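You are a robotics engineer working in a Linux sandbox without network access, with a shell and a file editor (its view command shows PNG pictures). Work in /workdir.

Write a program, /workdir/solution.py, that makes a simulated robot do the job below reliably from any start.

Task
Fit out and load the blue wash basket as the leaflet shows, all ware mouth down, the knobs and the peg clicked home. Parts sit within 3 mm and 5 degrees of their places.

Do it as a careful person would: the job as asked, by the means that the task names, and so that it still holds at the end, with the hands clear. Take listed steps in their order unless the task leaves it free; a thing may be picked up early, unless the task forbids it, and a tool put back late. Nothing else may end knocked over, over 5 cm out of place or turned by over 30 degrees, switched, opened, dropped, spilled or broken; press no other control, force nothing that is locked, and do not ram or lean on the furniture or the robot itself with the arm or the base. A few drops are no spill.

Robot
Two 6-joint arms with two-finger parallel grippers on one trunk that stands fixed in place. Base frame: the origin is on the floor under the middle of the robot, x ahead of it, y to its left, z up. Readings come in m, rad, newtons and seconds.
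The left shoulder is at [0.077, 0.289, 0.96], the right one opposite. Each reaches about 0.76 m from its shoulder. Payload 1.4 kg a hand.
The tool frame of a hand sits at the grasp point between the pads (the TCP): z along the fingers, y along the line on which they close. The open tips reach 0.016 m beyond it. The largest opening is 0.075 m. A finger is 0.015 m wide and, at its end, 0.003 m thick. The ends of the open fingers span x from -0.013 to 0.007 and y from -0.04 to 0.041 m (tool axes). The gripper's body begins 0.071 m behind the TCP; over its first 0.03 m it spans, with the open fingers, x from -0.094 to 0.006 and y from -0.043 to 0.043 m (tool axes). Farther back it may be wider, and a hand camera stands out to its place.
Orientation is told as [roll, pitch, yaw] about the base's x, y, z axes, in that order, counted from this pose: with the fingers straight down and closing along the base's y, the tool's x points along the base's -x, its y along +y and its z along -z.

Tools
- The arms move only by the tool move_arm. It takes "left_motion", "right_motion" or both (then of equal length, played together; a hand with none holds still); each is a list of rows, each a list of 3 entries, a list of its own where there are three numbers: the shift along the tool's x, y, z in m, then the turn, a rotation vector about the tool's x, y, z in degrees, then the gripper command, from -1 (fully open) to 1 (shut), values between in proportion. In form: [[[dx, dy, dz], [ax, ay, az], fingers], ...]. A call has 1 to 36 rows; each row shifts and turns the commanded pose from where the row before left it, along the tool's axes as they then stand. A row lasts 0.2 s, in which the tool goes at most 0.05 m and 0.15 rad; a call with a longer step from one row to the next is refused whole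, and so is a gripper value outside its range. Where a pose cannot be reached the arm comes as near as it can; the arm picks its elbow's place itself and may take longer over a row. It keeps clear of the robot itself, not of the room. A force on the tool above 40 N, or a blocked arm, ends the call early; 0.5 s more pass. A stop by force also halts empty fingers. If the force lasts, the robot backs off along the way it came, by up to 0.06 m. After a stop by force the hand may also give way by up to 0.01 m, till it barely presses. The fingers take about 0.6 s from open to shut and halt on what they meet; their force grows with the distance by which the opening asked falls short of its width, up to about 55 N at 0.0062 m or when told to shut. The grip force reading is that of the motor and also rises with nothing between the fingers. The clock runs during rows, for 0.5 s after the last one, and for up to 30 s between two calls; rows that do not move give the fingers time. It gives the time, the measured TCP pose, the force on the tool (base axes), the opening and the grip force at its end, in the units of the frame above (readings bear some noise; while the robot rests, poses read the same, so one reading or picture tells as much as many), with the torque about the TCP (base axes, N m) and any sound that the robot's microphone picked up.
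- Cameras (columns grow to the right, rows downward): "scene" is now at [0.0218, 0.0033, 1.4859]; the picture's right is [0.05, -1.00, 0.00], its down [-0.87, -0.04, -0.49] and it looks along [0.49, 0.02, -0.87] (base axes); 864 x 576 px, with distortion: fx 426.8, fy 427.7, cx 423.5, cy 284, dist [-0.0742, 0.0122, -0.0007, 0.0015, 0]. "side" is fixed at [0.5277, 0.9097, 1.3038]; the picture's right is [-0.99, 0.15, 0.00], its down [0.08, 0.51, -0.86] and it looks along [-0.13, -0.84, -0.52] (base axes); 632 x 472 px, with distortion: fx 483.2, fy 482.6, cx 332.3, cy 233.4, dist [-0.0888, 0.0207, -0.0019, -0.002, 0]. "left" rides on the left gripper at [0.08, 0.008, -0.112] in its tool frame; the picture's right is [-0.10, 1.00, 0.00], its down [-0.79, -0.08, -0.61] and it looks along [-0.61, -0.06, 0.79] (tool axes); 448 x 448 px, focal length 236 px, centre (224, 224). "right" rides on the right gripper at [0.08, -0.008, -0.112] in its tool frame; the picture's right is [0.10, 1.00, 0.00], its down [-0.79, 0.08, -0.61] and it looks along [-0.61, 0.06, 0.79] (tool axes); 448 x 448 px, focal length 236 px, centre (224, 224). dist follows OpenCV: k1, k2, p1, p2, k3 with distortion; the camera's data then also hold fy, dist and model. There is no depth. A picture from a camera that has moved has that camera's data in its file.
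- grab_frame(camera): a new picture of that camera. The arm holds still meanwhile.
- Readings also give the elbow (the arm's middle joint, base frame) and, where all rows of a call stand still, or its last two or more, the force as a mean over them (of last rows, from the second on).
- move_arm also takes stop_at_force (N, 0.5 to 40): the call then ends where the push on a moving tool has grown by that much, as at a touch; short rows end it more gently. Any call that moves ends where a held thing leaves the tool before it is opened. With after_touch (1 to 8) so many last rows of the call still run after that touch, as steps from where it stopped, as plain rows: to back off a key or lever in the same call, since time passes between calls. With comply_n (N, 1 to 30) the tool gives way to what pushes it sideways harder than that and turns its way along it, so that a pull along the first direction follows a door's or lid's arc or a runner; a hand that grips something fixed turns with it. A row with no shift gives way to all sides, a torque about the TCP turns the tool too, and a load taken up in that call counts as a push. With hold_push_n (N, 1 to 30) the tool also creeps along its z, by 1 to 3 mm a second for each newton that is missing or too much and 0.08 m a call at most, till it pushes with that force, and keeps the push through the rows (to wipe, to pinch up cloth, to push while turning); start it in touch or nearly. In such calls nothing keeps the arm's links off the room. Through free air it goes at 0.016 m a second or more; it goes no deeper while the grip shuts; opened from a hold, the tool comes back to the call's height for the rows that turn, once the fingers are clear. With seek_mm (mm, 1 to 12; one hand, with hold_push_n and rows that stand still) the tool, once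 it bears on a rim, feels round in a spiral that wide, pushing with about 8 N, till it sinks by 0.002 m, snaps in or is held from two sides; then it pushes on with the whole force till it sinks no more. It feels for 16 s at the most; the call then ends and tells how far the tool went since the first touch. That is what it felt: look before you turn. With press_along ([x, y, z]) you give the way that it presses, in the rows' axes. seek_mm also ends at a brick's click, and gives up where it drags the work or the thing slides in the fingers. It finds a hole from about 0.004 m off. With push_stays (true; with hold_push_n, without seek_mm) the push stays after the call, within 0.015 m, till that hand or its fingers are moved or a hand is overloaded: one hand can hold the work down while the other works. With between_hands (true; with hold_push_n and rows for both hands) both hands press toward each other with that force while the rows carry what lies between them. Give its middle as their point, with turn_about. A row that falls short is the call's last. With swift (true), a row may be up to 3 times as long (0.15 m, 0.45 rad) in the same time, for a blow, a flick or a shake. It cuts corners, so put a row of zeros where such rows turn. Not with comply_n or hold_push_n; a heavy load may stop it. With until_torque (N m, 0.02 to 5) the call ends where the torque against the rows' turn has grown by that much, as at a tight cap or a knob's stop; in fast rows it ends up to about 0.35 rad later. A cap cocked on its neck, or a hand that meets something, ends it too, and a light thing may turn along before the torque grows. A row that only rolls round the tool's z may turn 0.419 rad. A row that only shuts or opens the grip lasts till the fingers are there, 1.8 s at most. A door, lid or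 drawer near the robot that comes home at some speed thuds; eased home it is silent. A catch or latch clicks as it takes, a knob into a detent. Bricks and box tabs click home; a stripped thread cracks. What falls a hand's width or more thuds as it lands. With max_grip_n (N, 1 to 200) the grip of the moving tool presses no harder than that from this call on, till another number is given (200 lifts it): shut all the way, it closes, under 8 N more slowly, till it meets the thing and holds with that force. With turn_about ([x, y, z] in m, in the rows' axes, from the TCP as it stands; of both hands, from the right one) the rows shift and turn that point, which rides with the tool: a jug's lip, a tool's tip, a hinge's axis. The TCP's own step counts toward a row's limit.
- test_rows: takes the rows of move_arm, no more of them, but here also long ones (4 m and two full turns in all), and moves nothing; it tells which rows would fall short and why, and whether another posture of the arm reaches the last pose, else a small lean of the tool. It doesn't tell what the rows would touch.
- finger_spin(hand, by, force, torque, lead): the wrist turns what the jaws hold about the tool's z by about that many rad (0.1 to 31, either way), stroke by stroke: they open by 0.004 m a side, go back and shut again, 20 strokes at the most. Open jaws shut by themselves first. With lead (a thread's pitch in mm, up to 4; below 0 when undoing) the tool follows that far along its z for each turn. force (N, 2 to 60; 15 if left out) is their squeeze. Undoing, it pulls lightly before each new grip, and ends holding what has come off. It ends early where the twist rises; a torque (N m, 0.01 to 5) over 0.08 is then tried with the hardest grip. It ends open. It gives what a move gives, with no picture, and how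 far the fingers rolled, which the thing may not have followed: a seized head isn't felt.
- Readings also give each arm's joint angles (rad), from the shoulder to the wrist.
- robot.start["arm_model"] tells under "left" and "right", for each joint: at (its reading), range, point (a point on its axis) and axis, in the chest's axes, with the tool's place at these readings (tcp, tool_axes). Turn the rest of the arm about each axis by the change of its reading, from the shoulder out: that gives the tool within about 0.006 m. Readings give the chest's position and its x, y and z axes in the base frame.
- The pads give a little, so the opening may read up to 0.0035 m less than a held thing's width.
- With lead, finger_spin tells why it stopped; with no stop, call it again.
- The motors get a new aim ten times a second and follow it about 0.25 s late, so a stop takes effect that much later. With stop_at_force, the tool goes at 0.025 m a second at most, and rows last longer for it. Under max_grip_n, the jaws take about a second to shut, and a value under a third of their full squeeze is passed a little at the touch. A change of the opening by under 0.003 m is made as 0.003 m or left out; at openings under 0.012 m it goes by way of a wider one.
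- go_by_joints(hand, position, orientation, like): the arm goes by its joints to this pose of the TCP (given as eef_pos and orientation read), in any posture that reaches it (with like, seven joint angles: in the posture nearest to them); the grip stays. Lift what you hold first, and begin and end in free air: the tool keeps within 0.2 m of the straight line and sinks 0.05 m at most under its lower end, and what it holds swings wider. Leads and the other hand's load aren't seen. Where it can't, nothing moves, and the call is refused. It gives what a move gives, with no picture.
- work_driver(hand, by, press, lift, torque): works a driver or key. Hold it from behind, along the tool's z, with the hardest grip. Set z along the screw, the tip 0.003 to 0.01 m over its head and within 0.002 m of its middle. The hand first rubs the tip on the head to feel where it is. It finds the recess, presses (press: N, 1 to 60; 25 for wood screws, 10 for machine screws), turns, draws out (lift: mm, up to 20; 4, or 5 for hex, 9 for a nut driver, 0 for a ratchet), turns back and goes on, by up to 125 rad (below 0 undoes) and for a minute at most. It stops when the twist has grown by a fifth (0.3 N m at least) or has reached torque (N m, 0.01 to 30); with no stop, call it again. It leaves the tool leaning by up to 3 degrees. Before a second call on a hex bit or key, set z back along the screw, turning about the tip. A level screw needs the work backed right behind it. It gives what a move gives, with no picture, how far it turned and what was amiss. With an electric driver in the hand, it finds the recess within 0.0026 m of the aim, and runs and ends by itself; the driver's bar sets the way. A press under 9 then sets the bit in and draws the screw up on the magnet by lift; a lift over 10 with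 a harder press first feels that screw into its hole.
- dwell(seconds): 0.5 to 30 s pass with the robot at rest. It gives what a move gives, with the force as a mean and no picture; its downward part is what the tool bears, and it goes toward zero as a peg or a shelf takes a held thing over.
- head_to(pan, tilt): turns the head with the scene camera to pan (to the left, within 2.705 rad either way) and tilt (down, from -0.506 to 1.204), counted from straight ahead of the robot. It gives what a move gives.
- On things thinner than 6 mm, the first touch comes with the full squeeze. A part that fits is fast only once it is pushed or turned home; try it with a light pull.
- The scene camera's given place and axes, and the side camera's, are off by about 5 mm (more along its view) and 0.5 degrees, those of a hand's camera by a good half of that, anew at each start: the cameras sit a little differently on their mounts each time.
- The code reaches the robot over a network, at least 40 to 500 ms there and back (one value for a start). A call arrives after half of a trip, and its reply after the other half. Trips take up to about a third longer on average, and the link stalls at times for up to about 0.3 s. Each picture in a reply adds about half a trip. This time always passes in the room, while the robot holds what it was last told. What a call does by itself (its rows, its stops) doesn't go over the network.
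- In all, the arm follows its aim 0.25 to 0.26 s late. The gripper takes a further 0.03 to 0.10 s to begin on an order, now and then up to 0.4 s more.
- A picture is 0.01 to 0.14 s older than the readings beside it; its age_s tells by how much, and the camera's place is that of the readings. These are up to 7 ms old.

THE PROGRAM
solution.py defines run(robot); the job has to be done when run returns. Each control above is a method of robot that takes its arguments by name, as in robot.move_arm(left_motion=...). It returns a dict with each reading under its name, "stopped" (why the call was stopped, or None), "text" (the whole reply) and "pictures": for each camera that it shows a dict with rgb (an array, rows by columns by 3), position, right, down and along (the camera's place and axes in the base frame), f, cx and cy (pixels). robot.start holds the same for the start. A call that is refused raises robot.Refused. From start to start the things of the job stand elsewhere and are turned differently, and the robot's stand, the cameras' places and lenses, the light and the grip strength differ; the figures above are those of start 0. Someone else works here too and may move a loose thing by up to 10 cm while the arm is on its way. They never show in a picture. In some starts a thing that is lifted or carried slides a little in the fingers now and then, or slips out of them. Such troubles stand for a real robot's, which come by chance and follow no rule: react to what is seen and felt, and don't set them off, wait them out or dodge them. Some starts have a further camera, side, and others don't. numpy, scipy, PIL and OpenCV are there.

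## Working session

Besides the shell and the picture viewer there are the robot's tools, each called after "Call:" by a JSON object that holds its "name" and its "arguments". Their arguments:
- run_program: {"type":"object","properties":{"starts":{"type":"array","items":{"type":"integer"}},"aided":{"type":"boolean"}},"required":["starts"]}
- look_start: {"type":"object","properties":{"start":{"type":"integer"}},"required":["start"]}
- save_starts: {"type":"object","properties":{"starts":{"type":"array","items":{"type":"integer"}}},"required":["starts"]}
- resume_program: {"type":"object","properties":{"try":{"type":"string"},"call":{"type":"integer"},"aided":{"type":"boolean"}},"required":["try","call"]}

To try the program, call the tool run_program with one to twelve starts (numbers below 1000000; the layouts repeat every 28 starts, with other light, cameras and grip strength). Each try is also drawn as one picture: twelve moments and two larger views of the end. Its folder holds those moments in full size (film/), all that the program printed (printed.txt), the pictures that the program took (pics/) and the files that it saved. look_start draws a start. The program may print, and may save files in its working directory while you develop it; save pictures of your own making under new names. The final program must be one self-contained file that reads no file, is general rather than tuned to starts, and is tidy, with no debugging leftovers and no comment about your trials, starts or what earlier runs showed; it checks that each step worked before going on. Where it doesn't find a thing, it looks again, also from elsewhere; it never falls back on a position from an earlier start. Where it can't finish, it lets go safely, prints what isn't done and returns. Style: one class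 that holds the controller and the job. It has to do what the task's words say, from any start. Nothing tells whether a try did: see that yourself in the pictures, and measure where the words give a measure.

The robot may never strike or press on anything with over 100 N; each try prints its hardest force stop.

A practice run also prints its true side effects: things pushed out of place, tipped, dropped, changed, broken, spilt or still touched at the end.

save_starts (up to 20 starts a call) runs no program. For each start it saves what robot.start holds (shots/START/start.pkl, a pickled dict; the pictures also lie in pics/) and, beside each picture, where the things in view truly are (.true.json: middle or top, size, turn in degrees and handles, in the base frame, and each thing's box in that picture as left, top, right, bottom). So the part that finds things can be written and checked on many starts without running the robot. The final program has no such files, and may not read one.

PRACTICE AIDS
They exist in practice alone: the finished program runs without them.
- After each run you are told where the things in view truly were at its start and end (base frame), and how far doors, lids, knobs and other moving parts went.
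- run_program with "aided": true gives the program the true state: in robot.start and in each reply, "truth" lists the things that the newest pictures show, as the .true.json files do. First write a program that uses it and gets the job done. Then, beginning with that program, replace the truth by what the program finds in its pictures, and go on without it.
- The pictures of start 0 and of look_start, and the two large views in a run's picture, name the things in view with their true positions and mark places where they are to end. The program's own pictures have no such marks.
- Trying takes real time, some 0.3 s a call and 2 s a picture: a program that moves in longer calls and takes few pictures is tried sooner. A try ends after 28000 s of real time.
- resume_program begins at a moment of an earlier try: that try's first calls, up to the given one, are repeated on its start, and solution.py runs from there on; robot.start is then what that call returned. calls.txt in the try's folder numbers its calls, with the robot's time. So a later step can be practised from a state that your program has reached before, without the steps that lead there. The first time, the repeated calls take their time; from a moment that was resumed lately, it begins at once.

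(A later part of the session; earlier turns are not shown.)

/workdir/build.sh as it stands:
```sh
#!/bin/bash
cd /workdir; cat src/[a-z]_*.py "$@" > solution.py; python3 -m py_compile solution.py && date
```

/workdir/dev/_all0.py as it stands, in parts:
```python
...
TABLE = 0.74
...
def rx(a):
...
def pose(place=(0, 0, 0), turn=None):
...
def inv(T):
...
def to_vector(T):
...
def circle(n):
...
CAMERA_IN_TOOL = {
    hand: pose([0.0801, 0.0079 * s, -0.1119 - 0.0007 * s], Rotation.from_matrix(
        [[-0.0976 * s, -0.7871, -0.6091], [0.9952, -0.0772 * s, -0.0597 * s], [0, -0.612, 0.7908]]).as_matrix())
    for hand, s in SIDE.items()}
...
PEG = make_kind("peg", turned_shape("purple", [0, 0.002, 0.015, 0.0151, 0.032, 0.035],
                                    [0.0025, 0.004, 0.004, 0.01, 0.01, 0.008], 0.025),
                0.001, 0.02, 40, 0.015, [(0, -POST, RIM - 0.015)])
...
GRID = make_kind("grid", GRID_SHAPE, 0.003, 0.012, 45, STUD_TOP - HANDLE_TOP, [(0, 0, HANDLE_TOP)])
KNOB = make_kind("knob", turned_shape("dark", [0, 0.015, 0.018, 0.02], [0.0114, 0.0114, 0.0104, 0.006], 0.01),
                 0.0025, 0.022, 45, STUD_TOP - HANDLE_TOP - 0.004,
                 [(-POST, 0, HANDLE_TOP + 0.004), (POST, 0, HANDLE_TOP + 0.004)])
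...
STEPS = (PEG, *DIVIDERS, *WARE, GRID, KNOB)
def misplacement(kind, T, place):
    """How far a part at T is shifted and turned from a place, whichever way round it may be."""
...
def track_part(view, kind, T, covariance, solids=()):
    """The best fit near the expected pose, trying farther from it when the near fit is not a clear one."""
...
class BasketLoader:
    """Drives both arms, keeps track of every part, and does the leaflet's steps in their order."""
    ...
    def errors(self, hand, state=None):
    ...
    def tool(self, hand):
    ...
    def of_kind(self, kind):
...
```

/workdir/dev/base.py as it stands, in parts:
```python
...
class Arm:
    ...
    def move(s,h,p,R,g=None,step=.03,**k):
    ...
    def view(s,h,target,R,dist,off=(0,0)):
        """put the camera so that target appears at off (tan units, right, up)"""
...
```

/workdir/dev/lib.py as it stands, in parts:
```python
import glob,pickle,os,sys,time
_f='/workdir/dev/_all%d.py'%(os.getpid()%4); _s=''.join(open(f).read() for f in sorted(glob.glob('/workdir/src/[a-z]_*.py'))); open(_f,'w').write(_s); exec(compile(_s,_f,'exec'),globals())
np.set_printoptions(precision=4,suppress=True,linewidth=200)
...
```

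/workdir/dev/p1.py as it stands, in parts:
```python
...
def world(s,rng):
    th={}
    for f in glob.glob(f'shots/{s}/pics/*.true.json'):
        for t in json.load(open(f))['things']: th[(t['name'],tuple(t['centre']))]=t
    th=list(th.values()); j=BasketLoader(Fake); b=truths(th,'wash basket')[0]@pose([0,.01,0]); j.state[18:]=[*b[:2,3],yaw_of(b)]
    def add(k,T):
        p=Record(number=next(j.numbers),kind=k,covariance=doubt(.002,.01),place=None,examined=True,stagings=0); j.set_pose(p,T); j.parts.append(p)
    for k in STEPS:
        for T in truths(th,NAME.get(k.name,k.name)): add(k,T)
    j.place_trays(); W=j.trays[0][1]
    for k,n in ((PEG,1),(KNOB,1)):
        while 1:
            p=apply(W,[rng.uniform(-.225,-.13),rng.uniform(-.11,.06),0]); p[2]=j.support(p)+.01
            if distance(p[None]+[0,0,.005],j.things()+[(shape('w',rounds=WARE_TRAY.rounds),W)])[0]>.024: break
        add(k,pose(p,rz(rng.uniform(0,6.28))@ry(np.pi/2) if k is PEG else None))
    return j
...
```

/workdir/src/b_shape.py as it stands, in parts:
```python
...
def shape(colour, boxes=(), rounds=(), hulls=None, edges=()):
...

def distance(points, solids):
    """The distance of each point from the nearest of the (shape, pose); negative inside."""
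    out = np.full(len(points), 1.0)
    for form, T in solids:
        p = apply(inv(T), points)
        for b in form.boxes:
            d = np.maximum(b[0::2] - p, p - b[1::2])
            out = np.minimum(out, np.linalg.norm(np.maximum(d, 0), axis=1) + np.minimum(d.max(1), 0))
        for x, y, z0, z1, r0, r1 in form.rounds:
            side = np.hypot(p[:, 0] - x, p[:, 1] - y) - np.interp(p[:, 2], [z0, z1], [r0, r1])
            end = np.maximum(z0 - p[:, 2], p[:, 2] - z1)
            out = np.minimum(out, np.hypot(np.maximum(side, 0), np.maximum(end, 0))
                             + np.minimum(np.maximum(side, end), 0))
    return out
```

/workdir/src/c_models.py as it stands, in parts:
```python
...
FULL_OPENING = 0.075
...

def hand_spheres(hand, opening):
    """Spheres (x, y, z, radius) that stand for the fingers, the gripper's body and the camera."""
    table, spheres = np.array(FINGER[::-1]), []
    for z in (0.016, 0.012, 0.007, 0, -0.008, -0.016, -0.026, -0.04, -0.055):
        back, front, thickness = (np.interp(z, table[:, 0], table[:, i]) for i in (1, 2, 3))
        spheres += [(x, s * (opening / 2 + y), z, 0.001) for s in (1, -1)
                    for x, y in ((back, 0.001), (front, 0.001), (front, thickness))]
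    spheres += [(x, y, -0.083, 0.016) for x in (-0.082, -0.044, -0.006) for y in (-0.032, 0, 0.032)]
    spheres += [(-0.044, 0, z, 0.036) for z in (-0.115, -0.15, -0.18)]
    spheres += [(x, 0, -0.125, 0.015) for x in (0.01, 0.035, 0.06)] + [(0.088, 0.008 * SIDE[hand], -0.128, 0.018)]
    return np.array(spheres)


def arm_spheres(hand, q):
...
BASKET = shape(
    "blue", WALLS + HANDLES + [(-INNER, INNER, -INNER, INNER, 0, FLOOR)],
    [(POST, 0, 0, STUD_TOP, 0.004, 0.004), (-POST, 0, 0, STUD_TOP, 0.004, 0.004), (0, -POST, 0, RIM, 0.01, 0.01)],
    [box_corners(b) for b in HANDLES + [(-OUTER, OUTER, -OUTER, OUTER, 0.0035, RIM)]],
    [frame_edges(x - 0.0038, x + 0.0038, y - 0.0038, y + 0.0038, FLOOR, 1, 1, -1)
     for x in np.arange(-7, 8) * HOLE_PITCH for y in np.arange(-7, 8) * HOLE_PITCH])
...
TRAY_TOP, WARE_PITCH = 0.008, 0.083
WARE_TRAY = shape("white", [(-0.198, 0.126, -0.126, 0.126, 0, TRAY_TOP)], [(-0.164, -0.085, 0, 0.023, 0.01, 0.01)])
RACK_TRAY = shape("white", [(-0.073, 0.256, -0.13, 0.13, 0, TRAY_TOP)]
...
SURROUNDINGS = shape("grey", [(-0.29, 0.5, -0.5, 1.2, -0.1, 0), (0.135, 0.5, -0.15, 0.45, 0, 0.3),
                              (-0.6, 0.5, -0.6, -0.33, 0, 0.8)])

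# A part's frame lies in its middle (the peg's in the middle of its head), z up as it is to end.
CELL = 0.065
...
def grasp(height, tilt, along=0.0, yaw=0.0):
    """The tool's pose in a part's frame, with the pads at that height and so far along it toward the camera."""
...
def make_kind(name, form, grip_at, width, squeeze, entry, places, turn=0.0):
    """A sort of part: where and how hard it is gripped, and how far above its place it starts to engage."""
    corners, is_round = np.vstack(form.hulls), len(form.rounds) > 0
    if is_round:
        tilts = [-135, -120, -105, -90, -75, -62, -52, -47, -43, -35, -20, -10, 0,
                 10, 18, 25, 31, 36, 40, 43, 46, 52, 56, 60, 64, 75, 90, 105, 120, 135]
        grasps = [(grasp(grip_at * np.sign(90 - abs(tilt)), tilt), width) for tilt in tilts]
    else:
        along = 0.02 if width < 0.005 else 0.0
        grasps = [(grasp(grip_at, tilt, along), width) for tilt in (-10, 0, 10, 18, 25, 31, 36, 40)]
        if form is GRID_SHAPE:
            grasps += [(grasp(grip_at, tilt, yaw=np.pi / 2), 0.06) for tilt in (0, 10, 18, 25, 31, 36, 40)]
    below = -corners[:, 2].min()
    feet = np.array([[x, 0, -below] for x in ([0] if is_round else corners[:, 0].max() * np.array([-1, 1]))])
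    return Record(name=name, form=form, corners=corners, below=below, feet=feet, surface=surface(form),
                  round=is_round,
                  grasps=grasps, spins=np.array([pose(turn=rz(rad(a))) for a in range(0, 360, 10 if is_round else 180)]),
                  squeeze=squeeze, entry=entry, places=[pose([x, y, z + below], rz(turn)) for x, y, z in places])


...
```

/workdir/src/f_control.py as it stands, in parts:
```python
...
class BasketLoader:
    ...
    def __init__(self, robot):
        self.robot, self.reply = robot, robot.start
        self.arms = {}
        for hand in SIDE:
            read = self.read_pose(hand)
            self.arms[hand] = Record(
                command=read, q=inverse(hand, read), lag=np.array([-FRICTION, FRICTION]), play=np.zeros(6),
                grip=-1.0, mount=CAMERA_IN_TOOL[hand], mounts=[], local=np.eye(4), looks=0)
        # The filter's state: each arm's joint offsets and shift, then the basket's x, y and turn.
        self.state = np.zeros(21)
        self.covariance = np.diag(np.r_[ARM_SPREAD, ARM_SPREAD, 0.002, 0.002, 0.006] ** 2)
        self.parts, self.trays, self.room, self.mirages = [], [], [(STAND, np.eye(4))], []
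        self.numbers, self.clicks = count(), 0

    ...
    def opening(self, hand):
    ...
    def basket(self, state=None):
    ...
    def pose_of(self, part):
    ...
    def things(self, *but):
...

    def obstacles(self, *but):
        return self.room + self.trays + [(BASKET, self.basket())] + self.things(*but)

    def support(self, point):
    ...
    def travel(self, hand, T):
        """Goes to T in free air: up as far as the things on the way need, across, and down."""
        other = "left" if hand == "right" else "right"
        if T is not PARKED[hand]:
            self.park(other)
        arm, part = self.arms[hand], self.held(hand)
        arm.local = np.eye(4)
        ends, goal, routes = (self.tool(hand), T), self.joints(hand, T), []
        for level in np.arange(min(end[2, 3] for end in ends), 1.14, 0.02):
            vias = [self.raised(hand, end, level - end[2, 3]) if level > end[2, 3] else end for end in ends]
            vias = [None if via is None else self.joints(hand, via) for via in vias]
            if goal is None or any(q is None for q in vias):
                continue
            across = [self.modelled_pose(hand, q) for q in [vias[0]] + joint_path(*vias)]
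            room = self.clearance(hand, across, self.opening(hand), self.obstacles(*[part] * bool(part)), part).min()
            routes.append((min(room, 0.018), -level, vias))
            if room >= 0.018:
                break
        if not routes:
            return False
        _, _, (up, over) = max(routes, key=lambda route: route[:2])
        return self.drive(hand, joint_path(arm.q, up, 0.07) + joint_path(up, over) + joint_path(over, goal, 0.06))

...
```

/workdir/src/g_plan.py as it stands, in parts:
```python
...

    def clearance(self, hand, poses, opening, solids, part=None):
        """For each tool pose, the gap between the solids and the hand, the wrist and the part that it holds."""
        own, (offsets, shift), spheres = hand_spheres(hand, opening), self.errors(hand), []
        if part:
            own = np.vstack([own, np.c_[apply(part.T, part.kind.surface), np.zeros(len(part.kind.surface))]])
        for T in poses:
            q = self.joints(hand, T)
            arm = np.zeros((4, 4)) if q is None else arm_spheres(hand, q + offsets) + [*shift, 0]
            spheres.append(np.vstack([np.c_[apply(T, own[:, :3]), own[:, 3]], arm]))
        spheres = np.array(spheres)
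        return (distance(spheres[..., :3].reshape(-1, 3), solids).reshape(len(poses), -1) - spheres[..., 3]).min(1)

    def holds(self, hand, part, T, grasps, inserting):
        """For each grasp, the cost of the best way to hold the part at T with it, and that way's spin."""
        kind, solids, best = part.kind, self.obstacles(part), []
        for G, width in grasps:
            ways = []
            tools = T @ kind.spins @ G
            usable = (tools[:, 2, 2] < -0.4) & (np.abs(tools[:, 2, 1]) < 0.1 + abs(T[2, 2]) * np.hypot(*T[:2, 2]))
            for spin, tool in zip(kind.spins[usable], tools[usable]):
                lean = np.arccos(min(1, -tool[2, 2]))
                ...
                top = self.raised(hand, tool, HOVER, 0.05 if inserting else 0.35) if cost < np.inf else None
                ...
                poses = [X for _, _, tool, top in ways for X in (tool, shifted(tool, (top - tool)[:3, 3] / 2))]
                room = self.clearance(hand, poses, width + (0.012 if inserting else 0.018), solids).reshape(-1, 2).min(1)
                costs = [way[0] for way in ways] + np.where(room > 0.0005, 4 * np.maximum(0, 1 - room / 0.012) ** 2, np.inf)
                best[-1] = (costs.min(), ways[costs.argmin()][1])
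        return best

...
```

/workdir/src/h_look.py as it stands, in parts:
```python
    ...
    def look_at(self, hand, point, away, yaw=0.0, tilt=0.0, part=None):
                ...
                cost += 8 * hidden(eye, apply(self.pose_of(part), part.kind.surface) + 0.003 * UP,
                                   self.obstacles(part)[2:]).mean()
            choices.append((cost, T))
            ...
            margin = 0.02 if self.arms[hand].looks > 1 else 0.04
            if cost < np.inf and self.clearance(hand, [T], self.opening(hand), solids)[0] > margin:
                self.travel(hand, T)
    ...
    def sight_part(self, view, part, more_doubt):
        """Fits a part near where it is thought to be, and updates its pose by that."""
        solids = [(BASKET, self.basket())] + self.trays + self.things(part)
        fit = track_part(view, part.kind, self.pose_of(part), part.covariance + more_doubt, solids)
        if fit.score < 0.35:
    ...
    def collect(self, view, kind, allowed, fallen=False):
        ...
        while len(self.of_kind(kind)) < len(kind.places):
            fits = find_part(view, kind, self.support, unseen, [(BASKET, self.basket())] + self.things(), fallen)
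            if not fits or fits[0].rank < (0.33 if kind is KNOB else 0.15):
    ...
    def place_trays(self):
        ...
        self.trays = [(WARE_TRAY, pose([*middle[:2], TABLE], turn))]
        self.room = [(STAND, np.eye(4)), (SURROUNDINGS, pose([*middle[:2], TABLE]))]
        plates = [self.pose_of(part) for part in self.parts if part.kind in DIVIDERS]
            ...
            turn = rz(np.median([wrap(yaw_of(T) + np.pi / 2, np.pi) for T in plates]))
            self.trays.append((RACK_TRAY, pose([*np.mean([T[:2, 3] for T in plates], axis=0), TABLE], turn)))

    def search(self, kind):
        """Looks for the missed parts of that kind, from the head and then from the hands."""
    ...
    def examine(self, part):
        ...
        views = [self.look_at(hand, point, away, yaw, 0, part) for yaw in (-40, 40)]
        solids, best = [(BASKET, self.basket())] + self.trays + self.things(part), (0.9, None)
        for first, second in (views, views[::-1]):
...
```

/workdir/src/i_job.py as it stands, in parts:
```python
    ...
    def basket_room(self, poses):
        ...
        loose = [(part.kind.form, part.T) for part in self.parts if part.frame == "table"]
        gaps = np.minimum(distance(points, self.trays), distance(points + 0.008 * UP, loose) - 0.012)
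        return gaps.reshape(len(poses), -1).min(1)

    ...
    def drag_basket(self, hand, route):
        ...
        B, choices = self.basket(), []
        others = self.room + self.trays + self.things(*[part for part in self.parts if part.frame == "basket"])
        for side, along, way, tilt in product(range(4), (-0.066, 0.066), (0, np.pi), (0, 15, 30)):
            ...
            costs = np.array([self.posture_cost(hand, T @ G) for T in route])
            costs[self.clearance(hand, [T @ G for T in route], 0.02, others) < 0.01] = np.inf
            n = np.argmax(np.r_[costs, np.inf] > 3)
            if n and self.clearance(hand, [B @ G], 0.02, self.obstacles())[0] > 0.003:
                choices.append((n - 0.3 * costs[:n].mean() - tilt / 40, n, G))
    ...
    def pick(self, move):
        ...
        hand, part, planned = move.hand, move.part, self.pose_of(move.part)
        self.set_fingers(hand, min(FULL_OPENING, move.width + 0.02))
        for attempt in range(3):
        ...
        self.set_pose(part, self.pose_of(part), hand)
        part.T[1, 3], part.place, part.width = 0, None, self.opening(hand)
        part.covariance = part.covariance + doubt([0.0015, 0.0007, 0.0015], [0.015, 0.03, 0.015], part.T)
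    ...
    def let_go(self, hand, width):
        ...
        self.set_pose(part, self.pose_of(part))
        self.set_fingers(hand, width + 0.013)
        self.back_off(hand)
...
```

View /workdir/v/a.png

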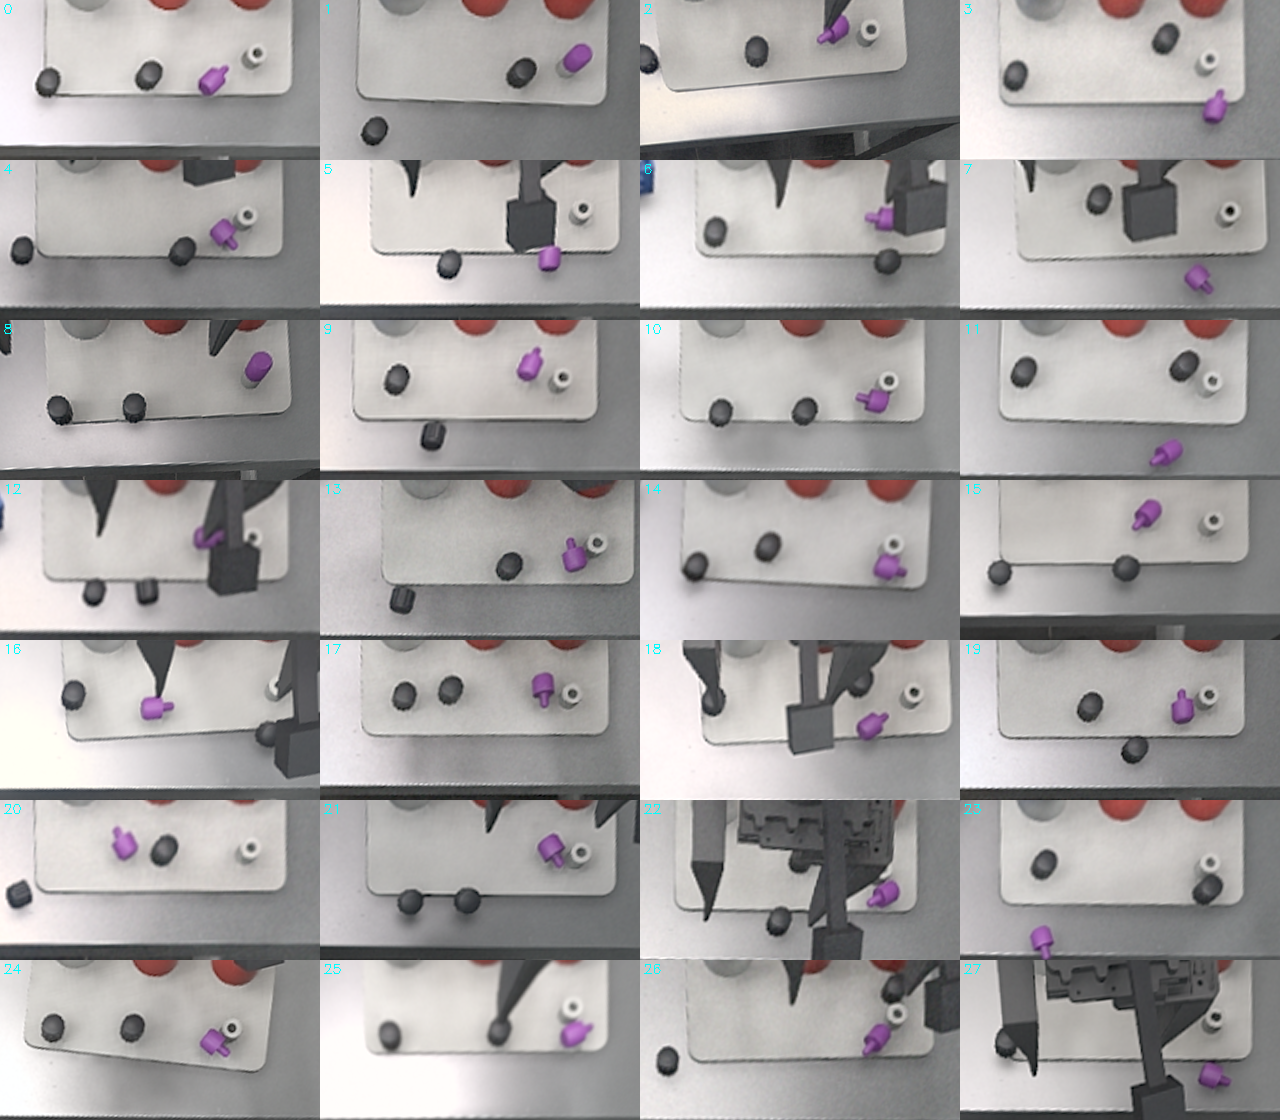

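```bash
cd /workdir; python3 - <<'E'
def sub(p,*pairs):
    p='/workdir/src/'+p; s=open(p).read()
    for a,b in zip(pairs[::2],pairs[1::2]):
        assert a in s,(p,a); s=s.replace(a,b)
    open(p,'w').write(s)
s=open('/workdir/src/c_models.py').read()
sub('c_models.py',s[s.index('WARE_TRAY = shape'):s.index("# A part's frame lies")],'''WARE_TRAY = shape("white", [(-0.198, 0.126, -0.126, 0.126, 0, TRAY_TOP)])
RACK_TRAY = shape("white", [(-0.073, 0.256, -0.13, 0.13, 0, TRAY_TOP)])
PEG_HOLDER = shape("white", rounds=[(-0.164, -0.085, 0, 0.023, 0.01, 0.01)])
RAILS = shape("white", [(-0.06, 0.06, y - 0.008, y + 0.008, 0, 0.02) for y in (-0.073, 0.073)])

# Room that the hands keep out of: the table, the robot's stand and, from the ware tray, the leaflet and the wall.
TABLE_TOP = (shape("grey", [(0, 2, -2, 2, 0, TABLE)]), np.eye(4))
STAND = (shape("grey", [(-0.4, 0.2, -0.6, 0.6, 0, 0.905)]), np.eye(4))
BACKDROP = shape("grey", [(0.135, 0.5, -0.15, 0.45, 0, 0.3), (-0.6, 0.5, -0.6, -0.33, 0, 0.8)])

''','''        grasps = [(grasp(grip_at * np.sign(90 - abs(tilt)), tilt), width) for tilt in tilts]
''','''        grasps = [(grasp(grip_at * np.sign(90 - abs(tilt)), tilt), width) for tilt in tilts]
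        low, high = corners[:, 2].min(), corners[:, 2].max()
        grasps += [(pose([0, 0, (low + high) / 2], rx(s * np.pi / 2)) @ grasp(0, 0), high - low) for s in (1, -1)]
''')
sub('b_shape.py','''

def distance(points''','''

def gaps(spheres, solids):
    """For each set of spheres (x, y, z, radius), how far it stays from the solids."""
    return (distance(spheres[..., :3].reshape(-1, 3), solids).reshape(spheres.shape[:2]) - spheres[..., 3]).min(1)


def distance(points''')
sub('f_control.py','self.parts, self.trays, self.room, self.mirages = [], [], [(STAND, np.eye(4))], []','self.parts, self.trays, self.fixtures, self.bounds, self.mirages = [], [], [], [STAND], []',
'''    def obstacles(self, *but):
        return self.room + self.trays + [(BASKET, self.basket())] + self.things(*but)
''','''    def standing(self, *but):
        """All that stands on the table or the trays."""
        return self.fixtures + [(BASKET, self.basket())] + self.things(*but)

    def obstacles(self, *but):
        return [TABLE_TOP] + self.bounds + self.trays + self.standing(*but)
''','''room = self.clearance(hand, across, self.opening(hand), self.obstacles(*[part] * bool(part)), part).min()''','''room = gaps(self.spheres(hand, across, self.opening(hand), part), self.obstacles(part)).min()''')
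s=open('/workdir/src/g_plan.py').read()
sub('g_plan.py','''    def clearance(self, hand, poses, opening, solids, part=None):
        """For each tool pose, the gap between the solids and the hand, the wrist and the part that it holds."""''','''    def spheres(self, hand, poses, opening, part=None):
        """For each tool pose, spheres that stand for the hand, the wrist and the part that the hand holds."""''',
s[s.index("        spheres = np.array(spheres)"):s.index("    def holds")],"        return np.array(spheres)\n\n",
"self.obstacles(part), []\n        for G, width","self.bounds + self.standing(part), []\n        for G, width",
s[s.index("                room = self.clearance"):s.index("                best[-1] = (costs")],'''                spheres = self.spheres(hand, poses, width + kind.leeway)
                room, above = (gaps(spheres, group).reshape(-1, 2).min(1) for group in (solids, [TABLE_TOP] + self.trays))
                body = gaps(spheres[::2, FINGER_SPHERES:], [TABLE_TOP, (kind.form, T)] + self.trays)
                room = np.minimum(room, body)
                costs = ([way[0] for way in ways] + np.where(room > 0, 5 * np.maximum(0, 1 - room / 0.012) ** 2, np.inf)
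                         + np.where(above > -0.006, 4 * np.maximum(0, 0.5 - above / 0.004), np.inf))
''')
sub('c_models.py','squeeze=squeeze,','leeway=0.011 if width < 0.025 else 0.014, squeeze=squeeze,','def hand_spheres','FINGER_SPHERES = 54\n\n\ndef hand_spheres')
sub('h_look.py','self.obstacles(part)[2:]','self.standing(part)','self.clearance(hand, [T], self.opening(hand), solids)[0]','gaps(self.spheres(hand, [T], self.opening(hand)), solids)[0]',
'solids = [(BASKET, self.basket())] + self.trays + self.things(part)\n        fit = track_part(view, part.kind, self.pose_of(part), part.covariance + more_doubt, solids)','fit = track_part(view, part.kind, self.pose_of(part), part.covariance + more_doubt, self.standing(part))',
'[(BASKET, self.basket())] + self.things(), fallen','self.standing(), fallen',
'solids, best = [(BASKET, self.basket())] + self.trays + self.things(part), (0.9','solids, best = self.standing(part), (0.9',
'''        self.room = [(STAND, np.eye(4)), (SURROUNDINGS, pose([*middle[:2], TABLE]))]''','''        self.bounds = [STAND, (BACKDROP, pose([*middle[:2], TABLE]))]''',
'''axis=0), TABLE], turn)))
''','''axis=0), TABLE], turn)))
        self.fixtures = [(form, T) for form, (_, T) in zip((PEG_HOLDER, RAILS), self.trays)]
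''')
sub('i_job.py','others = self.room + self.trays + self.things(','others = self.bounds + self.fixtures + self.things(','costs[self.clearance(hand, [T @ G for T in route], 0.02, others) < 0.01]','costs[gaps(self.spheres(hand, [T @ G for T in route], 0.02), others) < 0.01]','self.clearance(hand, [B @ G], 0.02, self.obstacles())[0]','gaps(self.spheres(hand, [B @ G], 0.02), self.obstacles())[0]',
'gaps = np.minimum(distance(points, self.trays)','room = np.minimum(distance(points, self.trays)','return gaps.reshape(len(poses)','return room.reshape(len(poses)',
'min(FULL_OPENING, move.width + 0.02)','move.width + part.kind.leeway + 0.002','move.width + 0.013' if False else 'width + 0.013','width + part.kind.leeway',
'part.T[1, 3], part.place, part.width = 0,','part.T[1, 3], part.place, part.width = inv(move.grip)[1, 3],')
E
sed -i 's/\[(shape(.w.,rounds=WARE_TRAY.rounds),W)\]/j.fixtures/; s/>.024: break/>.021 and distance(p[None],j.trays)[0]>.0095: break/' dev/p1.py
export OMP_NUM_THREADS=1; (python3 dev/p3.py 0 3 7 10 13 > /tmp/a.txt 2>&1 &  python3 dev/p3.py 22 23 26 9 24 > /tmp/b.txt 2>&1; wait); cat /tmp/a.txt /tmp/b.txt
```

```text
0 [-0.221 -0.107] -67 r64:10 t18
0 [-0.146 -0.009] 104 r60:9 t18
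3 [-0.217 -0.07 ] -72 r56:12 t10
3 [-0.195 -0.072] 65 r56:10 t10
7 [-0.167  0.039] -81 r64:12 t16
7 [-0.163 -0.033] -179 r-90:14>[-0.146  0.046] 150 l-43:9 t28
10 [-0.134 -0.075] -62 r-90:17>[-0.145 -0.03 ] 119 l-43:9 t31
10 [-0.137 -0.023] -104 r60:11 t16
13 [-0.143  0.035] -68 l0:13>[-0.085  0.43 ] 150 l-43:9 t26
13 [-0.218 -0.084] 52 l-43:11 t13
22 [-0.181  0.058] -54 r-90:14>[-0.145  0.05 ] 150 l-35:8 t27
22 [-0.147 -0.024] -82 r-90:14>[-0.145  0.05 ] 150 l-35:8 t24
23 [-0.159 -0.001] 46 r90:16>[-0.145  0.03 ] 90 r64:12 t23
23 [-0.208  0.028] -28 r90:21>[-0.125  0.27 ] 59 l64:12 t21
26 [-0.219  0.005] -67 r60:11 t11
26 [-0.226  0.043] 24 r90:12>[-0.144 -0.034] 119 l-35:8 t22
9 [-0.142 -0.061] -143 r-35:13 t12
9 [-0.173  0.033] -90 r-47:14 t12
24 [-0.197 -0.02 ] -153 r0:15>[-0.147 -0.014] 119 l-43:9 t25
24 [-0.147  0.04 ] -11 l0:13>[-0.011  0.494] 90 l64:10 t24
```

```bash
cd /workdir; ls runs/010_start2/pics | head -4; cat > dev/tail.py <<'E'

# ================= development only
import pickle, time, io, base64, zlib, traceback
np.set_printoptions(precision=1, suppress=True, linewidth=200)
_G = globals(); _N = [0]; _LOG = []; _CLOCK = [0]; _SAVE = _G.get('_SAVE', True)
_IDS = {id(k): ('k', i) for i, k in enumerate(STEPS)}
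_IDS.update({id(T): ('p', i, n) for i, k in enumerate(STEPS) for n, T in enumerate(k.places)})
class _P(pickle.Pickler):
    def persistent_id(self, o): return _IDS.get(id(o))
class _U(pickle.Unpickler):
    def persistent_load(self, p): return STEPS[p[1]] if p[0] == 'k' else STEPS[p[1]].places[p[2]]
def _dump(j):
    b = io.BytesIO(); d = {k: v for k, v in vars(j).items() if k not in ('robot', 'numbers')}
    d['reply'] = {k: v for k, v in d['reply'].items() if k not in ('pictures', 'truth', 'arm_model')}; _P(b).dump(d); return b.getvalue()
def _say(*a): print('%d|%.0f' % (_N[0], _CLOCK[0]), *a, flush=True)
class _Robot:
    def __init__(s, r): s.r = r; s.start = r.start; s.Refused = r.Refused; _LOG.append(('start', {}, {k: v for k, v in r.start.items() if k != 'pictures'}))
    def __getattr__(s, name):
        def call(**kw):
            _N[0] += 1; r = getattr(s.r, name)(**kw); _CLOCK[0] = r.get('clock', _CLOCK[0]); q = dict(r)
            q['pictures'] = {c: {k: (cv2.imencode('.png', v)[1] if k == 'rgb' else v) for k, v in p.items()} for c, p in (r.get('pictures') or {}).items()} if _SAVE else {}
            _LOG.append((name, kw, q))
            if r.get('stopped'): _say('  STOP', r['stopped'][:110])
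            for line in r.get('text', '').split('\n'):
                if any(w in line.lower() for w in ('sound', 'click', 'thud', 'hear')): _say('  SOUND', line[:120])
            return r
        return call
def _overlay(view, fit, tag):
    if not _SAVE or not hasattr(fit, 'pixels'): return
    im = cv2.resize(view.rgb.clip(0, 255).astype(np.uint8), None, fx=2, fy=2, interpolation=cv2.INTER_CUBIC)
    for p, f in zip(fit.pixels, fit.found): cv2.circle(im, tuple(int(x) for x in np.round((p * 2 + .5) * 16)), 10, (255, 255, 0) if f > .4 else (255, 0, 255), -1, cv2.LINE_AA, 4)
    if im.shape[0] == 896: im = im[:640][::-1, ::-1]
    cv2.imwrite('o%04d_%s.jpg' % (_N[0], tag), np.ascontiguousarray(im[..., ::-1]), [1, 85])
_last = {}
def _keep(name):
    f = _G[name]
    def g(*a, **k): _last[name] = r = f(*a, **k); return r
    _G[name] = g
_keep('fit_basket'); _keep('track_part')
def _mm(A, B): v = to_vector(inv(A) @ B); return '%s%s' % (A[:3, :3] @ v[:3] * 1e3, np.degrees(A[:3, :3] @ v[3:]))
def _where(T): return '%s ax%s' % (np.round(T[:3, 3] * 1e3).astype(int), np.round(T[:3, 2] * 100).astype(int))
def _wrap(name, before=None, after=None):
    f = getattr(BasketLoader, name)
    def g(self, *a, **k):
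        m = before(self, *a, **k) if before else None; r = f(self, *a, **k)
        if after: after(self, r, m, *a, **k)
        return r
    setattr(BasketLoader, name, g)
_wrap('sight_basket', lambda j, v, *a, **k: inv(j.tool(v.hand)) @ j.basket(), lambda j, r, m, v, *a, **k: (
    _say('   B', r, '%.2f %.2f n%d' % (_last['fit_basket'].score, _last['fit_basket'].rim, _last['fit_basket'].count), _mm(j.basket() @ inv(m), j.tool(v.hand))),
    (not r or _last['fit_basket'].score < .45) and _overlay(v, _last['fit_basket'], 'B')))
_wrap('sight_part', lambda j, v, p, *a, **k: j.pose_of(p), lambda j, r, m, v, p, *a, **k: (
    _say('   P', p.kind.name[:5], p.frame, r, '%.2f n%d' % (_last['track_part'].score, _last['track_part'].count), _mm(m, j.pose_of(p))), _overlay(v, _last['track_part'], 'P')))
_wrap('survey', None, lambda j, r, m: (_say('survey', r, _where(j.basket()), round(np.degrees(j.state[20])), len(j.parts)), [_say('  ', p.kind.name, _where(j.pose_of(p))) for p in j.parts if p.kind in (PEG, KNOB, GRID)]))
_wrap('calibrate', None, lambda j, r, m, h: _say('calibrate', h, r, np.degrees(j.errors(h)[0]), j.errors(h)[1] * 1e3, (j.arms[h].mount - CAMERA_IN_TOOL[h])[:3, 3] * 1e3))
_wrap('drag_basket', None, lambda j, r, m, h, route: _say('drag', r, len(route), _where(j.basket()), round(np.degrees(j.state[20])), 'goal', _where(route[-1])))
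_wrap('examine', None, lambda j, r, m, p: _say(' examine', p.kind.name, r, _where(j.pose_of(p)), getattr(p, 'note', '')))
_wrap('search', None, lambda j, r, m, k: _say(' search', k.name, r, [_where(j.pose_of(p)) for p in j.of_kind(k) if p.place is None]))
_wrap('plan', lambda j, *a, **k: time.process_time(), lambda j, r, m, *a, **k: _say('PLAN', None if r is None else '%s %s %s tilt %.0f w%.0f cost %.0f -> %s %s t%.0f' % (
    r.part.kind.name, _where(j.pose_of(r.part)), r.hand, -np.degrees(np.arctan2(r.grip[2, 0], -r.grip[2, 2])), r.width * 1e3, r.cost, 'stage' if r.target.place is None else 'place', _where(j.pose_of(r.target)), time.process_time() - m)))
_wrap('pick', None, lambda j, r, m, mv: _say(' pick', r, 'open %.1f' % (1e3 * j.opening(mv.hand)), 'F %.0f' % j.reply[mv.hand + '_finger_force']))
_wrap('put', None, lambda j, r, m, mv: _say(' put', r))
_wrap('glide', None, lambda j, r, m, h, T, *a, **k: _say('    g', r, _mm(T, j.tool(h)), 'z%.1f' % (1e3 * (j.tool(h)[2, 3] - TABLE)), np.array(j.reply[h + '_wrist_force'])))
_wrap('check_place', None, lambda j, r, m, p, t, *a: _say('CHECK', p.kind.name, r, _mm(pose(t.T[:3, 3], p.T[:3, :3]), p.T)[:-10], 'turn %.1f' % np.degrees(misplacement(p.kind, p.T, t.T)[1])))
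def _check(j, r, m, *a, **k):
    if _SAVE: open('st%04d.pkl' % _N[0], 'wb').write(_dump(j))
_wrap('fit_one', None, _check); _wrap('prepare', None, _check)
def run(robot):
    t = time.process_time(); robot = _Robot(robot)
    try:
        if '_STATE' in _G:
            j = BasketLoader.__new__(BasketLoader); vars(j).update(_U(io.BytesIO(zlib.decompress(base64.b64decode(_STATE)))).load())
            j.robot, j.numbers, j.prepare, _N[0] = robot, count(1000), lambda: True, _CALL
        else: j = BasketLoader(robot)
        if '_ONLY' in _G:
            step = j.do_step; j.do_step = lambda k: step(k) if k.name[:2] in _ONLY else True
        _G['_J'] = j; j.run()
    except Exception: print(traceback.format_exc())
    finally:
        if _SAVE: pickle.dump(_LOG, open('log.pkl', 'wb'))
    print('cpu %.0f calls %d' % (time.process_time() - t, _N[0]))
E
cat > dev.sh <<'E'
#!/bin/bash
# dev.sh [only-list|all] [run-dir call]
cd /workdir; : > dev/_opt.py
[ -n "$1" ] && [ "$1" != all ] && echo "_ONLY='$1'.split(',')" >> dev/_opt.py
[ -n "$2" ] && python3 -c "
import base64,zlib,sys
print('_STATE=%r;_CALL=$3'%base64.b64encode(zlib.compress(open('runs/$2/st%04d.pkl'%$3,'rb').read())))" >> dev/_opt.py
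./build.sh dev/_opt.py dev/tail.py
E
chmod +x dev.sh; ./dev.sh lo,up,sa
```

```text
000_left.json
000_left.png
000_right.json
000_right.png
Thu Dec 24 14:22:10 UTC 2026
```

Call:
{"name": "run_program", "arguments": {"starts": [2]}}

```text
start 2: the program ran to its end; ended at 102 s after 42 calls; force stops 0; side effects: none; picture: runs/011_start2/film.png
truly, at the start (base frame, m): wash basket middle [0.504, 0.142, 0.789], turned 178.0 degrees; lower divider middle [0.415, 0.485, 0.767], turned -91.0 degrees; upper divider middle [0.483, 0.484, 0.767], turned -91.0 degrees; lower divider middle [0.449, 0.484, 0.767], turned -91.0 degrees; upper divider middle [0.517, 0.483, 0.767], turned -91.0 degrees; sauce pot middle [0.568, -0.16, 0.779], turned -90.0 degrees; sauce pot middle [0.485, -0.077, 0.779], turned -90.0 degrees; sauce pot middle [0.651, -0.243, 0.779], turned -90.0 degrees; tasting cup middle [0.485, -0.243, 0.781], turned -90.0 degrees; tasting cup middle [0.651, -0.077, 0.781], turned -90.0 degrees; tasting cup middle [0.485, -0.16, 0.781], turned -90.0 degrees; milk pot middle [0.568, -0.243, 0.779], turned -90.0 degrees; milk pot middle [0.568, -0.077, 0.779], turned -90.0 degrees; milk pot middle [0.651, -0.16, 0.779], turned -90.0 degrees; hold-down grid middle [0.63, 0.482, 0.761], turned -91.0 degrees; lock knob middle [0.407, -0.02, 0.75], turned -8.0 degrees
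truly, at the end (base frame, m): wash basket middle [0.487, 0.098, 0.789], turned -93.0 degrees; lower divider middle [0.415, 0.485, 0.767], turned -91.0 degrees; upper divider middle [0.483, 0.484, 0.767], turned -91.0 degrees; lower divider middle [0.449, 0.484, 0.767], turned -91.0 degrees; upper divider middle [0.517, 0.483, 0.767], turned -91.0 degrees; sauce pot middle [0.568, -0.16, 0.779], turned -90.0 degrees; sauce pot middle [0.485, -0.077, 0.779], turned -90.0 degrees; sauce pot middle [0.651, -0.243, 0.779], turned -90.0 degrees; tasting cup middle [0.485, -0.243, 0.781], turned -90.0 degrees; tasting cup middle [0.651, -0.077, 0.781], turned -90.0 degrees; tasting cup middle [0.485, -0.16, 0.781], turned -90.0 degrees; milk pot middle [0.568, -0.243, 0.779], turned -90.0 degrees; milk pot middle [0.568, -0.077, 0.779], turned -90.0 degrees; milk pot middle [0.651, -0.16, 0.779], turned -90.0 degrees; hold-down grid middle [0.63, 0.482, 0.761], turned -91.0 degrees; lock knob middle [0.407, -0.02, 0.75], turned -8.0 degrees
4|9 survey True [507 139 740] ax[  0   0 100] 177 17
4|9    grid [639 493 762] ax[ -1  -1 100]
4|9    knob [ 405 -124  758] ax[  0   0 100]
4|9    knob [412 -13 750] ax[  0   0 100]
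4|9    peg [ 415 -201  758] ax[   0    0 -100]
6|20    B True 0.68 0.61 n759 [ 2.1  8.2 -0.2][ 1.4 -0.2 -1.3]
8|24    B True 0.72 0.64 n864 [ 0.8 -0.8 -0.7][-0.2 -0.1  0. ]
10|30    B True 0.65 0.51 n761 [ 0.5  0.3 -0.4][ 0.2 -0.1 -0.1]
12|34    B True 0.72 0.64 n840 [-0.2  0.3  0. ][0.1 0.1 0. ]
14|39    B True 0.56 0.57 n500 [-0.7  0.4 -1.4][ 0.1  0.1 -0.1]
14|39 calibrate left True [-0.1 -0.3  0.7 -0.3  1.1 -1.6] [2.7 2.5 0.2] [-2.8 -1.5  5.9]
17|46    B True 0.57 0.48 n520 [2.3 1.1 0.9][-0.  -0.2 -0.1]
18|48     g True [ 0.1  0.7 -0.8][ 0.2 -0.  -0.1] z65.2 [0.3 0.3 0.8]
19|49     g True [-1.   0.3  1.3][ 0.1  0.1 -0. ] z42.3 [0.2 1.3 2.7]
24|60     g True [-0.7  0.6 -1.2][0.  0.1 0. ] z92.1 [ 0.2 -0.2  0.2]
26|62    B True 0.74 0.61 n837 [-2.  -0.3  0.3][ 0.1 -0.2  0.3]
26|62 drag True 23 [455 137 740] ax[  0   0 100] -92 goal [452 140 740] ax[  0   0 100]
29|74    B True 0.69 0.61 n785 [ 4.9 -8.  -4.7][-2.   3.8 -5.5]
31|77    B False 0.10 0.09 n93 [ 0. -0. -0.][-0.  0. -0.]
36|91    B True 0.64 0.53 n707 [ 2.2  1.3 -0.2][ 0.   0.3 -0.1]
38|94    B True 0.60 0.51 n677 [-0.3  0.1 -0.4][ 0.1  0.1 -0. ]
40|98    B True 0.68 0.59 n760 [-0.3  0.  -0.5][-0.2 -0.   0.1]
42|101    B True 0.60 0.53 n606 [ 0.6 -0.4 -0.3][-0.1 -0.1  0. ]
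42|101 calibrate right True [-0.5  0.3  0.4  3.5 -0.6  5.1] [16.5  2.6 -0.5] [-0.1 -1.7  0.8]
Traceback (most recent call last):
  File "solution.py", line 1591, in run
    _G['_J'] = j; j.run()
                  ~~~~~^^
  File "solution.py", line 1501, in run
    if self.prepare():
       ~~~~~~~~~~~~^^
  File "solution.py", line 1560, in g
    if after: after(self, r, m, *a, **k)
              ~~~~~^^^^^^^^^^^^^^^^^^^^^
  File "solution.py", line 1580, in _check
    if _SAVE: open('st%04d.pkl' % _N[0], 'wb').write(_dump(j))
                                                     ~~~~~^^^
  File "solution.py", line 1528, in _dump
    d['reply'] = {k: v for k, v in d['reply'].items() if k not in ('pictures', 'truth', 'arm_model')}; _P(b).dump(d); return b.getvalue()
                                                                                                       ~~~~~~~~~~^^^
AttributeError: Can't get local object 'run.<locals>.<lambda>'

cpu 11 calls 42
```

```bash
cd /workdir; sed -i "s/if k not in ('robot', 'numbers')}/if k not in ('robot', 'numbers', 'prepare', 'do_step')}/" dev/tail.py; ./dev.sh lo,up,sa; python3 -c "
import cv2
im=cv2.imread('runs/011_start2/film.png'); print(im.shape); cv2.imwrite('v/a.png',cv2.resize(im,None,fx=.7,fy=.7,interpolation=cv2.INTER_AREA))"
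```

```text
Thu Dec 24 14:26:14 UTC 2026
(1000, 1280, 3)
```

View /workdir/v/a.png

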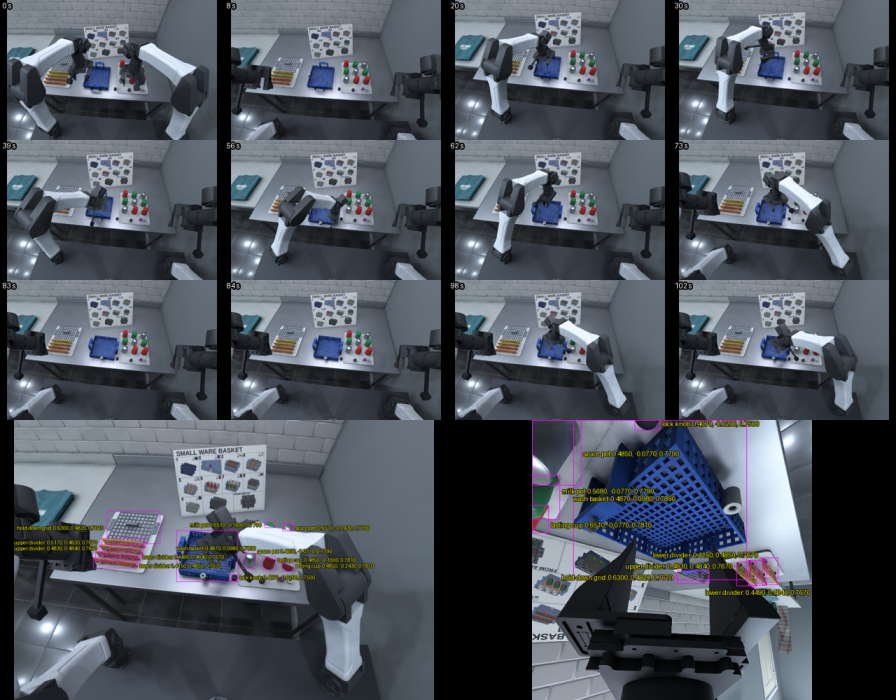

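Call:
{"name": "run_program", "arguments": {"starts": [2]}}

```text
start 2: the program ran to its end; ended at 1038 s after 743 calls; force stops 0; side effects: none; picture: runs/012_start2/film.png
truly, at the start (base frame, m): wash basket middle [0.504, 0.142, 0.789], turned 178.0 degrees; lower divider middle [0.415, 0.485, 0.767], turned -91.0 degrees; upper divider middle [0.483, 0.484, 0.767], turned -91.0 degrees; lower divider middle [0.449, 0.484, 0.767], turned -91.0 degrees; upper divider middle [0.517, 0.483, 0.767], turned -91.0 degrees; sauce pot middle [0.568, -0.16, 0.779], turned -90.0 degrees; sauce pot middle [0.485, -0.077, 0.779], turned -90.0 degrees; sauce pot middle [0.651, -0.243, 0.779], turned -90.0 degrees; tasting cup middle [0.485, -0.243, 0.781], turned -90.0 degrees; tasting cup middle [0.651, -0.077, 0.781], turned -90.0 degrees; tasting cup middle [0.485, -0.16, 0.781], turned -90.0 degrees; milk pot middle [0.568, -0.243, 0.779], turned -90.0 degrees; milk pot middle [0.568, -0.077, 0.779], turned -90.0 degrees; milk pot middle [0.651, -0.16, 0.779], turned -90.0 degrees; hold-down grid middle [0.63, 0.482, 0.761], turned -91.0 degrees; lock knob middle [0.407, -0.02, 0.75], turned -8.0 degrees
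truly, at the end (base frame, m): wash basket middle [0.44, 0.132, 0.789], turned -92.0 degrees; lower divider middle [0.483, 0.13, 0.767], turned 88.0 degrees; upper divider middle [0.452, 0.164, 0.767], turned 178.0 degrees; lower divider middle [0.418, 0.133, 0.767], turned 88.0 degrees; upper divider middle [0.45, 0.098, 0.767], turned 178.0 degrees; sauce pot middle [0.516, 0.128, 0.779], turned -38.0 degrees; sauce pot middle [0.518, 0.194, 0.779], turned 111.0 degrees; sauce pot middle [0.517, 0.065, 0.779], turned 141.0 degrees; tasting cup middle [0.485, -0.243, 0.781], turned -90.0 degrees; tasting cup middle [0.651, -0.077, 0.781], turned -90.0 degrees; tasting cup middle [0.485, -0.16, 0.781], turned -90.0 degrees; milk pot middle [0.568, -0.243, 0.779], turned -90.0 degrees; milk pot middle [0.568, -0.077, 0.779], turned -90.0 degrees; milk pot middle [0.651, -0.16, 0.779], turned -90.0 degrees; hold-down grid middle [0.63, 0.482, 0.761], turned -91.0 degrees; lock knob middle [0.407, -0.02, 0.75], turned -8.0 degrees
t 18 w42 cost 3 -> place [515  70 778] ax[  0   0 100] t1
714|996    B True 0.52 0.67 n140 [-0.7  2.  -1.3][ 0.1  0.1 -0.1]
714|996    P sauce basket True 0.83 n76 [-1.9  1.7  2.5][ 0.2 -0.1  0. ]
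715|998     g True [-0.5 -0.1  0.4][-0.2  0.1 -0.1] z90.1 [0.5 0.  0.1]
716|1000     g True [-0.4 -0.2  0. ][0.1 0.1 0. ] z67.7 [-0.3 -0.9  0.3]
718|1004     g True [-1.   0.5 -2.4][0.2 0.4 0. ] z111.5 [-1.4  0.2 -0.8]
719|1004    P sauce left True 0.90 n96 [-0.2  0.4 -1.7][-0.6 -0.3  0.1]
719|1004  pick True open 41.9 F 13
721|1010    P sauce left True 0.82 n87 [-0.  -0.  -0.1][ 0.1 -0.3  0.1]
721|1010    B True 0.48 0.73 n169 [-0.3 -1.6 -1.5][-0.1  0.1  0.1]
722|1011     g True [ 0.  -1.1  0.4][ 0.1  0.  -0. ] z108.4 [ 1.9 -1.5  0.3]
723|1012     g True [-0.7 -0.7 -1.3][ 0.1  0.1 -0. ] z106.6 [ 2.7 -0.9 -1.2]
724|1013     g True [-0.7 -0.6 -1.3][ 0.1  0.1 -0. ] z106.6 [ 0.7 -0.5 -0.5]
725|1014     g True [ 0.   0.6 -1. ][0.1 0.1 0.1] z106.9 [ 1.3 -0.7 -0.4]
726|1014    P sauce left True 0.84 n88 [-0.  0. -0.][ 0.  -0.   0.1]
726|1014    B True 0.47 0.71 n148 [-0.2 -0.3 -0. ][ 0.1  0.  -0.2]
727|1016     g True [0.7 0.6 1.1][-0.1 -0.1 -0.2] z106.1 [ 0.3 -0.1  0.7]
728|1017     g True [-2.1  2.6 -3.7][0.4 0.6 0.1] z101.3 [ 1.6 -0.2  0.3]
729|1018     g True [-1.6  0.7  0.7][-0.1  0.4  0.1] z105.8 [ 0.5 -1.2 -1.3]
730|1019     g True [ 1.4 -0.9  0.1][-0.1 -0.2  0. ] z105.1 [-2.3  1.  -1.5]
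731|1021     g True [-0.2 -0.1 -0.3][ 0.1 -0.1 -0. ] z91.7 [ 1.6 -1.   0.3]
732|1022     g True [-0.4  1.6 -3.6][0.2 0.3 0.2] z65.4 [ 1.2  0.2 -0.2]
733|1022    P sauce left True 0.78 n37 [-0.2 -0.1  0. ][-0.1  0.   0. ]
733|1022    B True 0.47 0.66 n88 [1.  0.2 0.5][-0.1 -0.1  0.2]
734|1024     g True [ 0.4  1.2 -2.4][-0.1  0.  -0.2] z64.6 [ 0.7 -1.2 -0.2]
735|1025     g True [-0.3  0.6  1.3][ 0.1  0.1 -0.1] z68.3 [-0.7  0.  -1. ]
736|1026     g True [ 1.3 -0.9 -0.2][-0.  -0.5 -0.2] z66.8 [0.4 0.1 0. ]
737|1027     g True [-0.8  0.1 -1.9][ 0.1  0.3 -0. ] z65.1 [-0.7  0.9 -0.3]
738|1028     g True [1.6 0.1 3.4][-0.1 -0.1  0.1] z64.4 [ 0.  -0.6  3.8]
741|1032     g True [ 1.5 -0.8  3.4][-0.3 -0.6  0. ] z118.9 [-0.2  0.8 -0.8]
741|1032  put True
742|1032    B True 0.50 0.75 n155 [-0.6  0.6 -0.4][ 0.1  0.1 -0.1]
742|1032    P sauce basket True 0.68 n68 [2.9 1.5 0.4][ 0.3  0.5 -0. ]
742|1032 CHECK sauce pot False [-1.6  4.6  0.4] turn 0.5
Not done: 1 x peg
Not done: 1 x sauce pot
Not done: 3 x tasting cup
Not done: 3 x milk pot
Not done: 1 x grid
Not done: 2 x knob
cpu 82 calls 743
```

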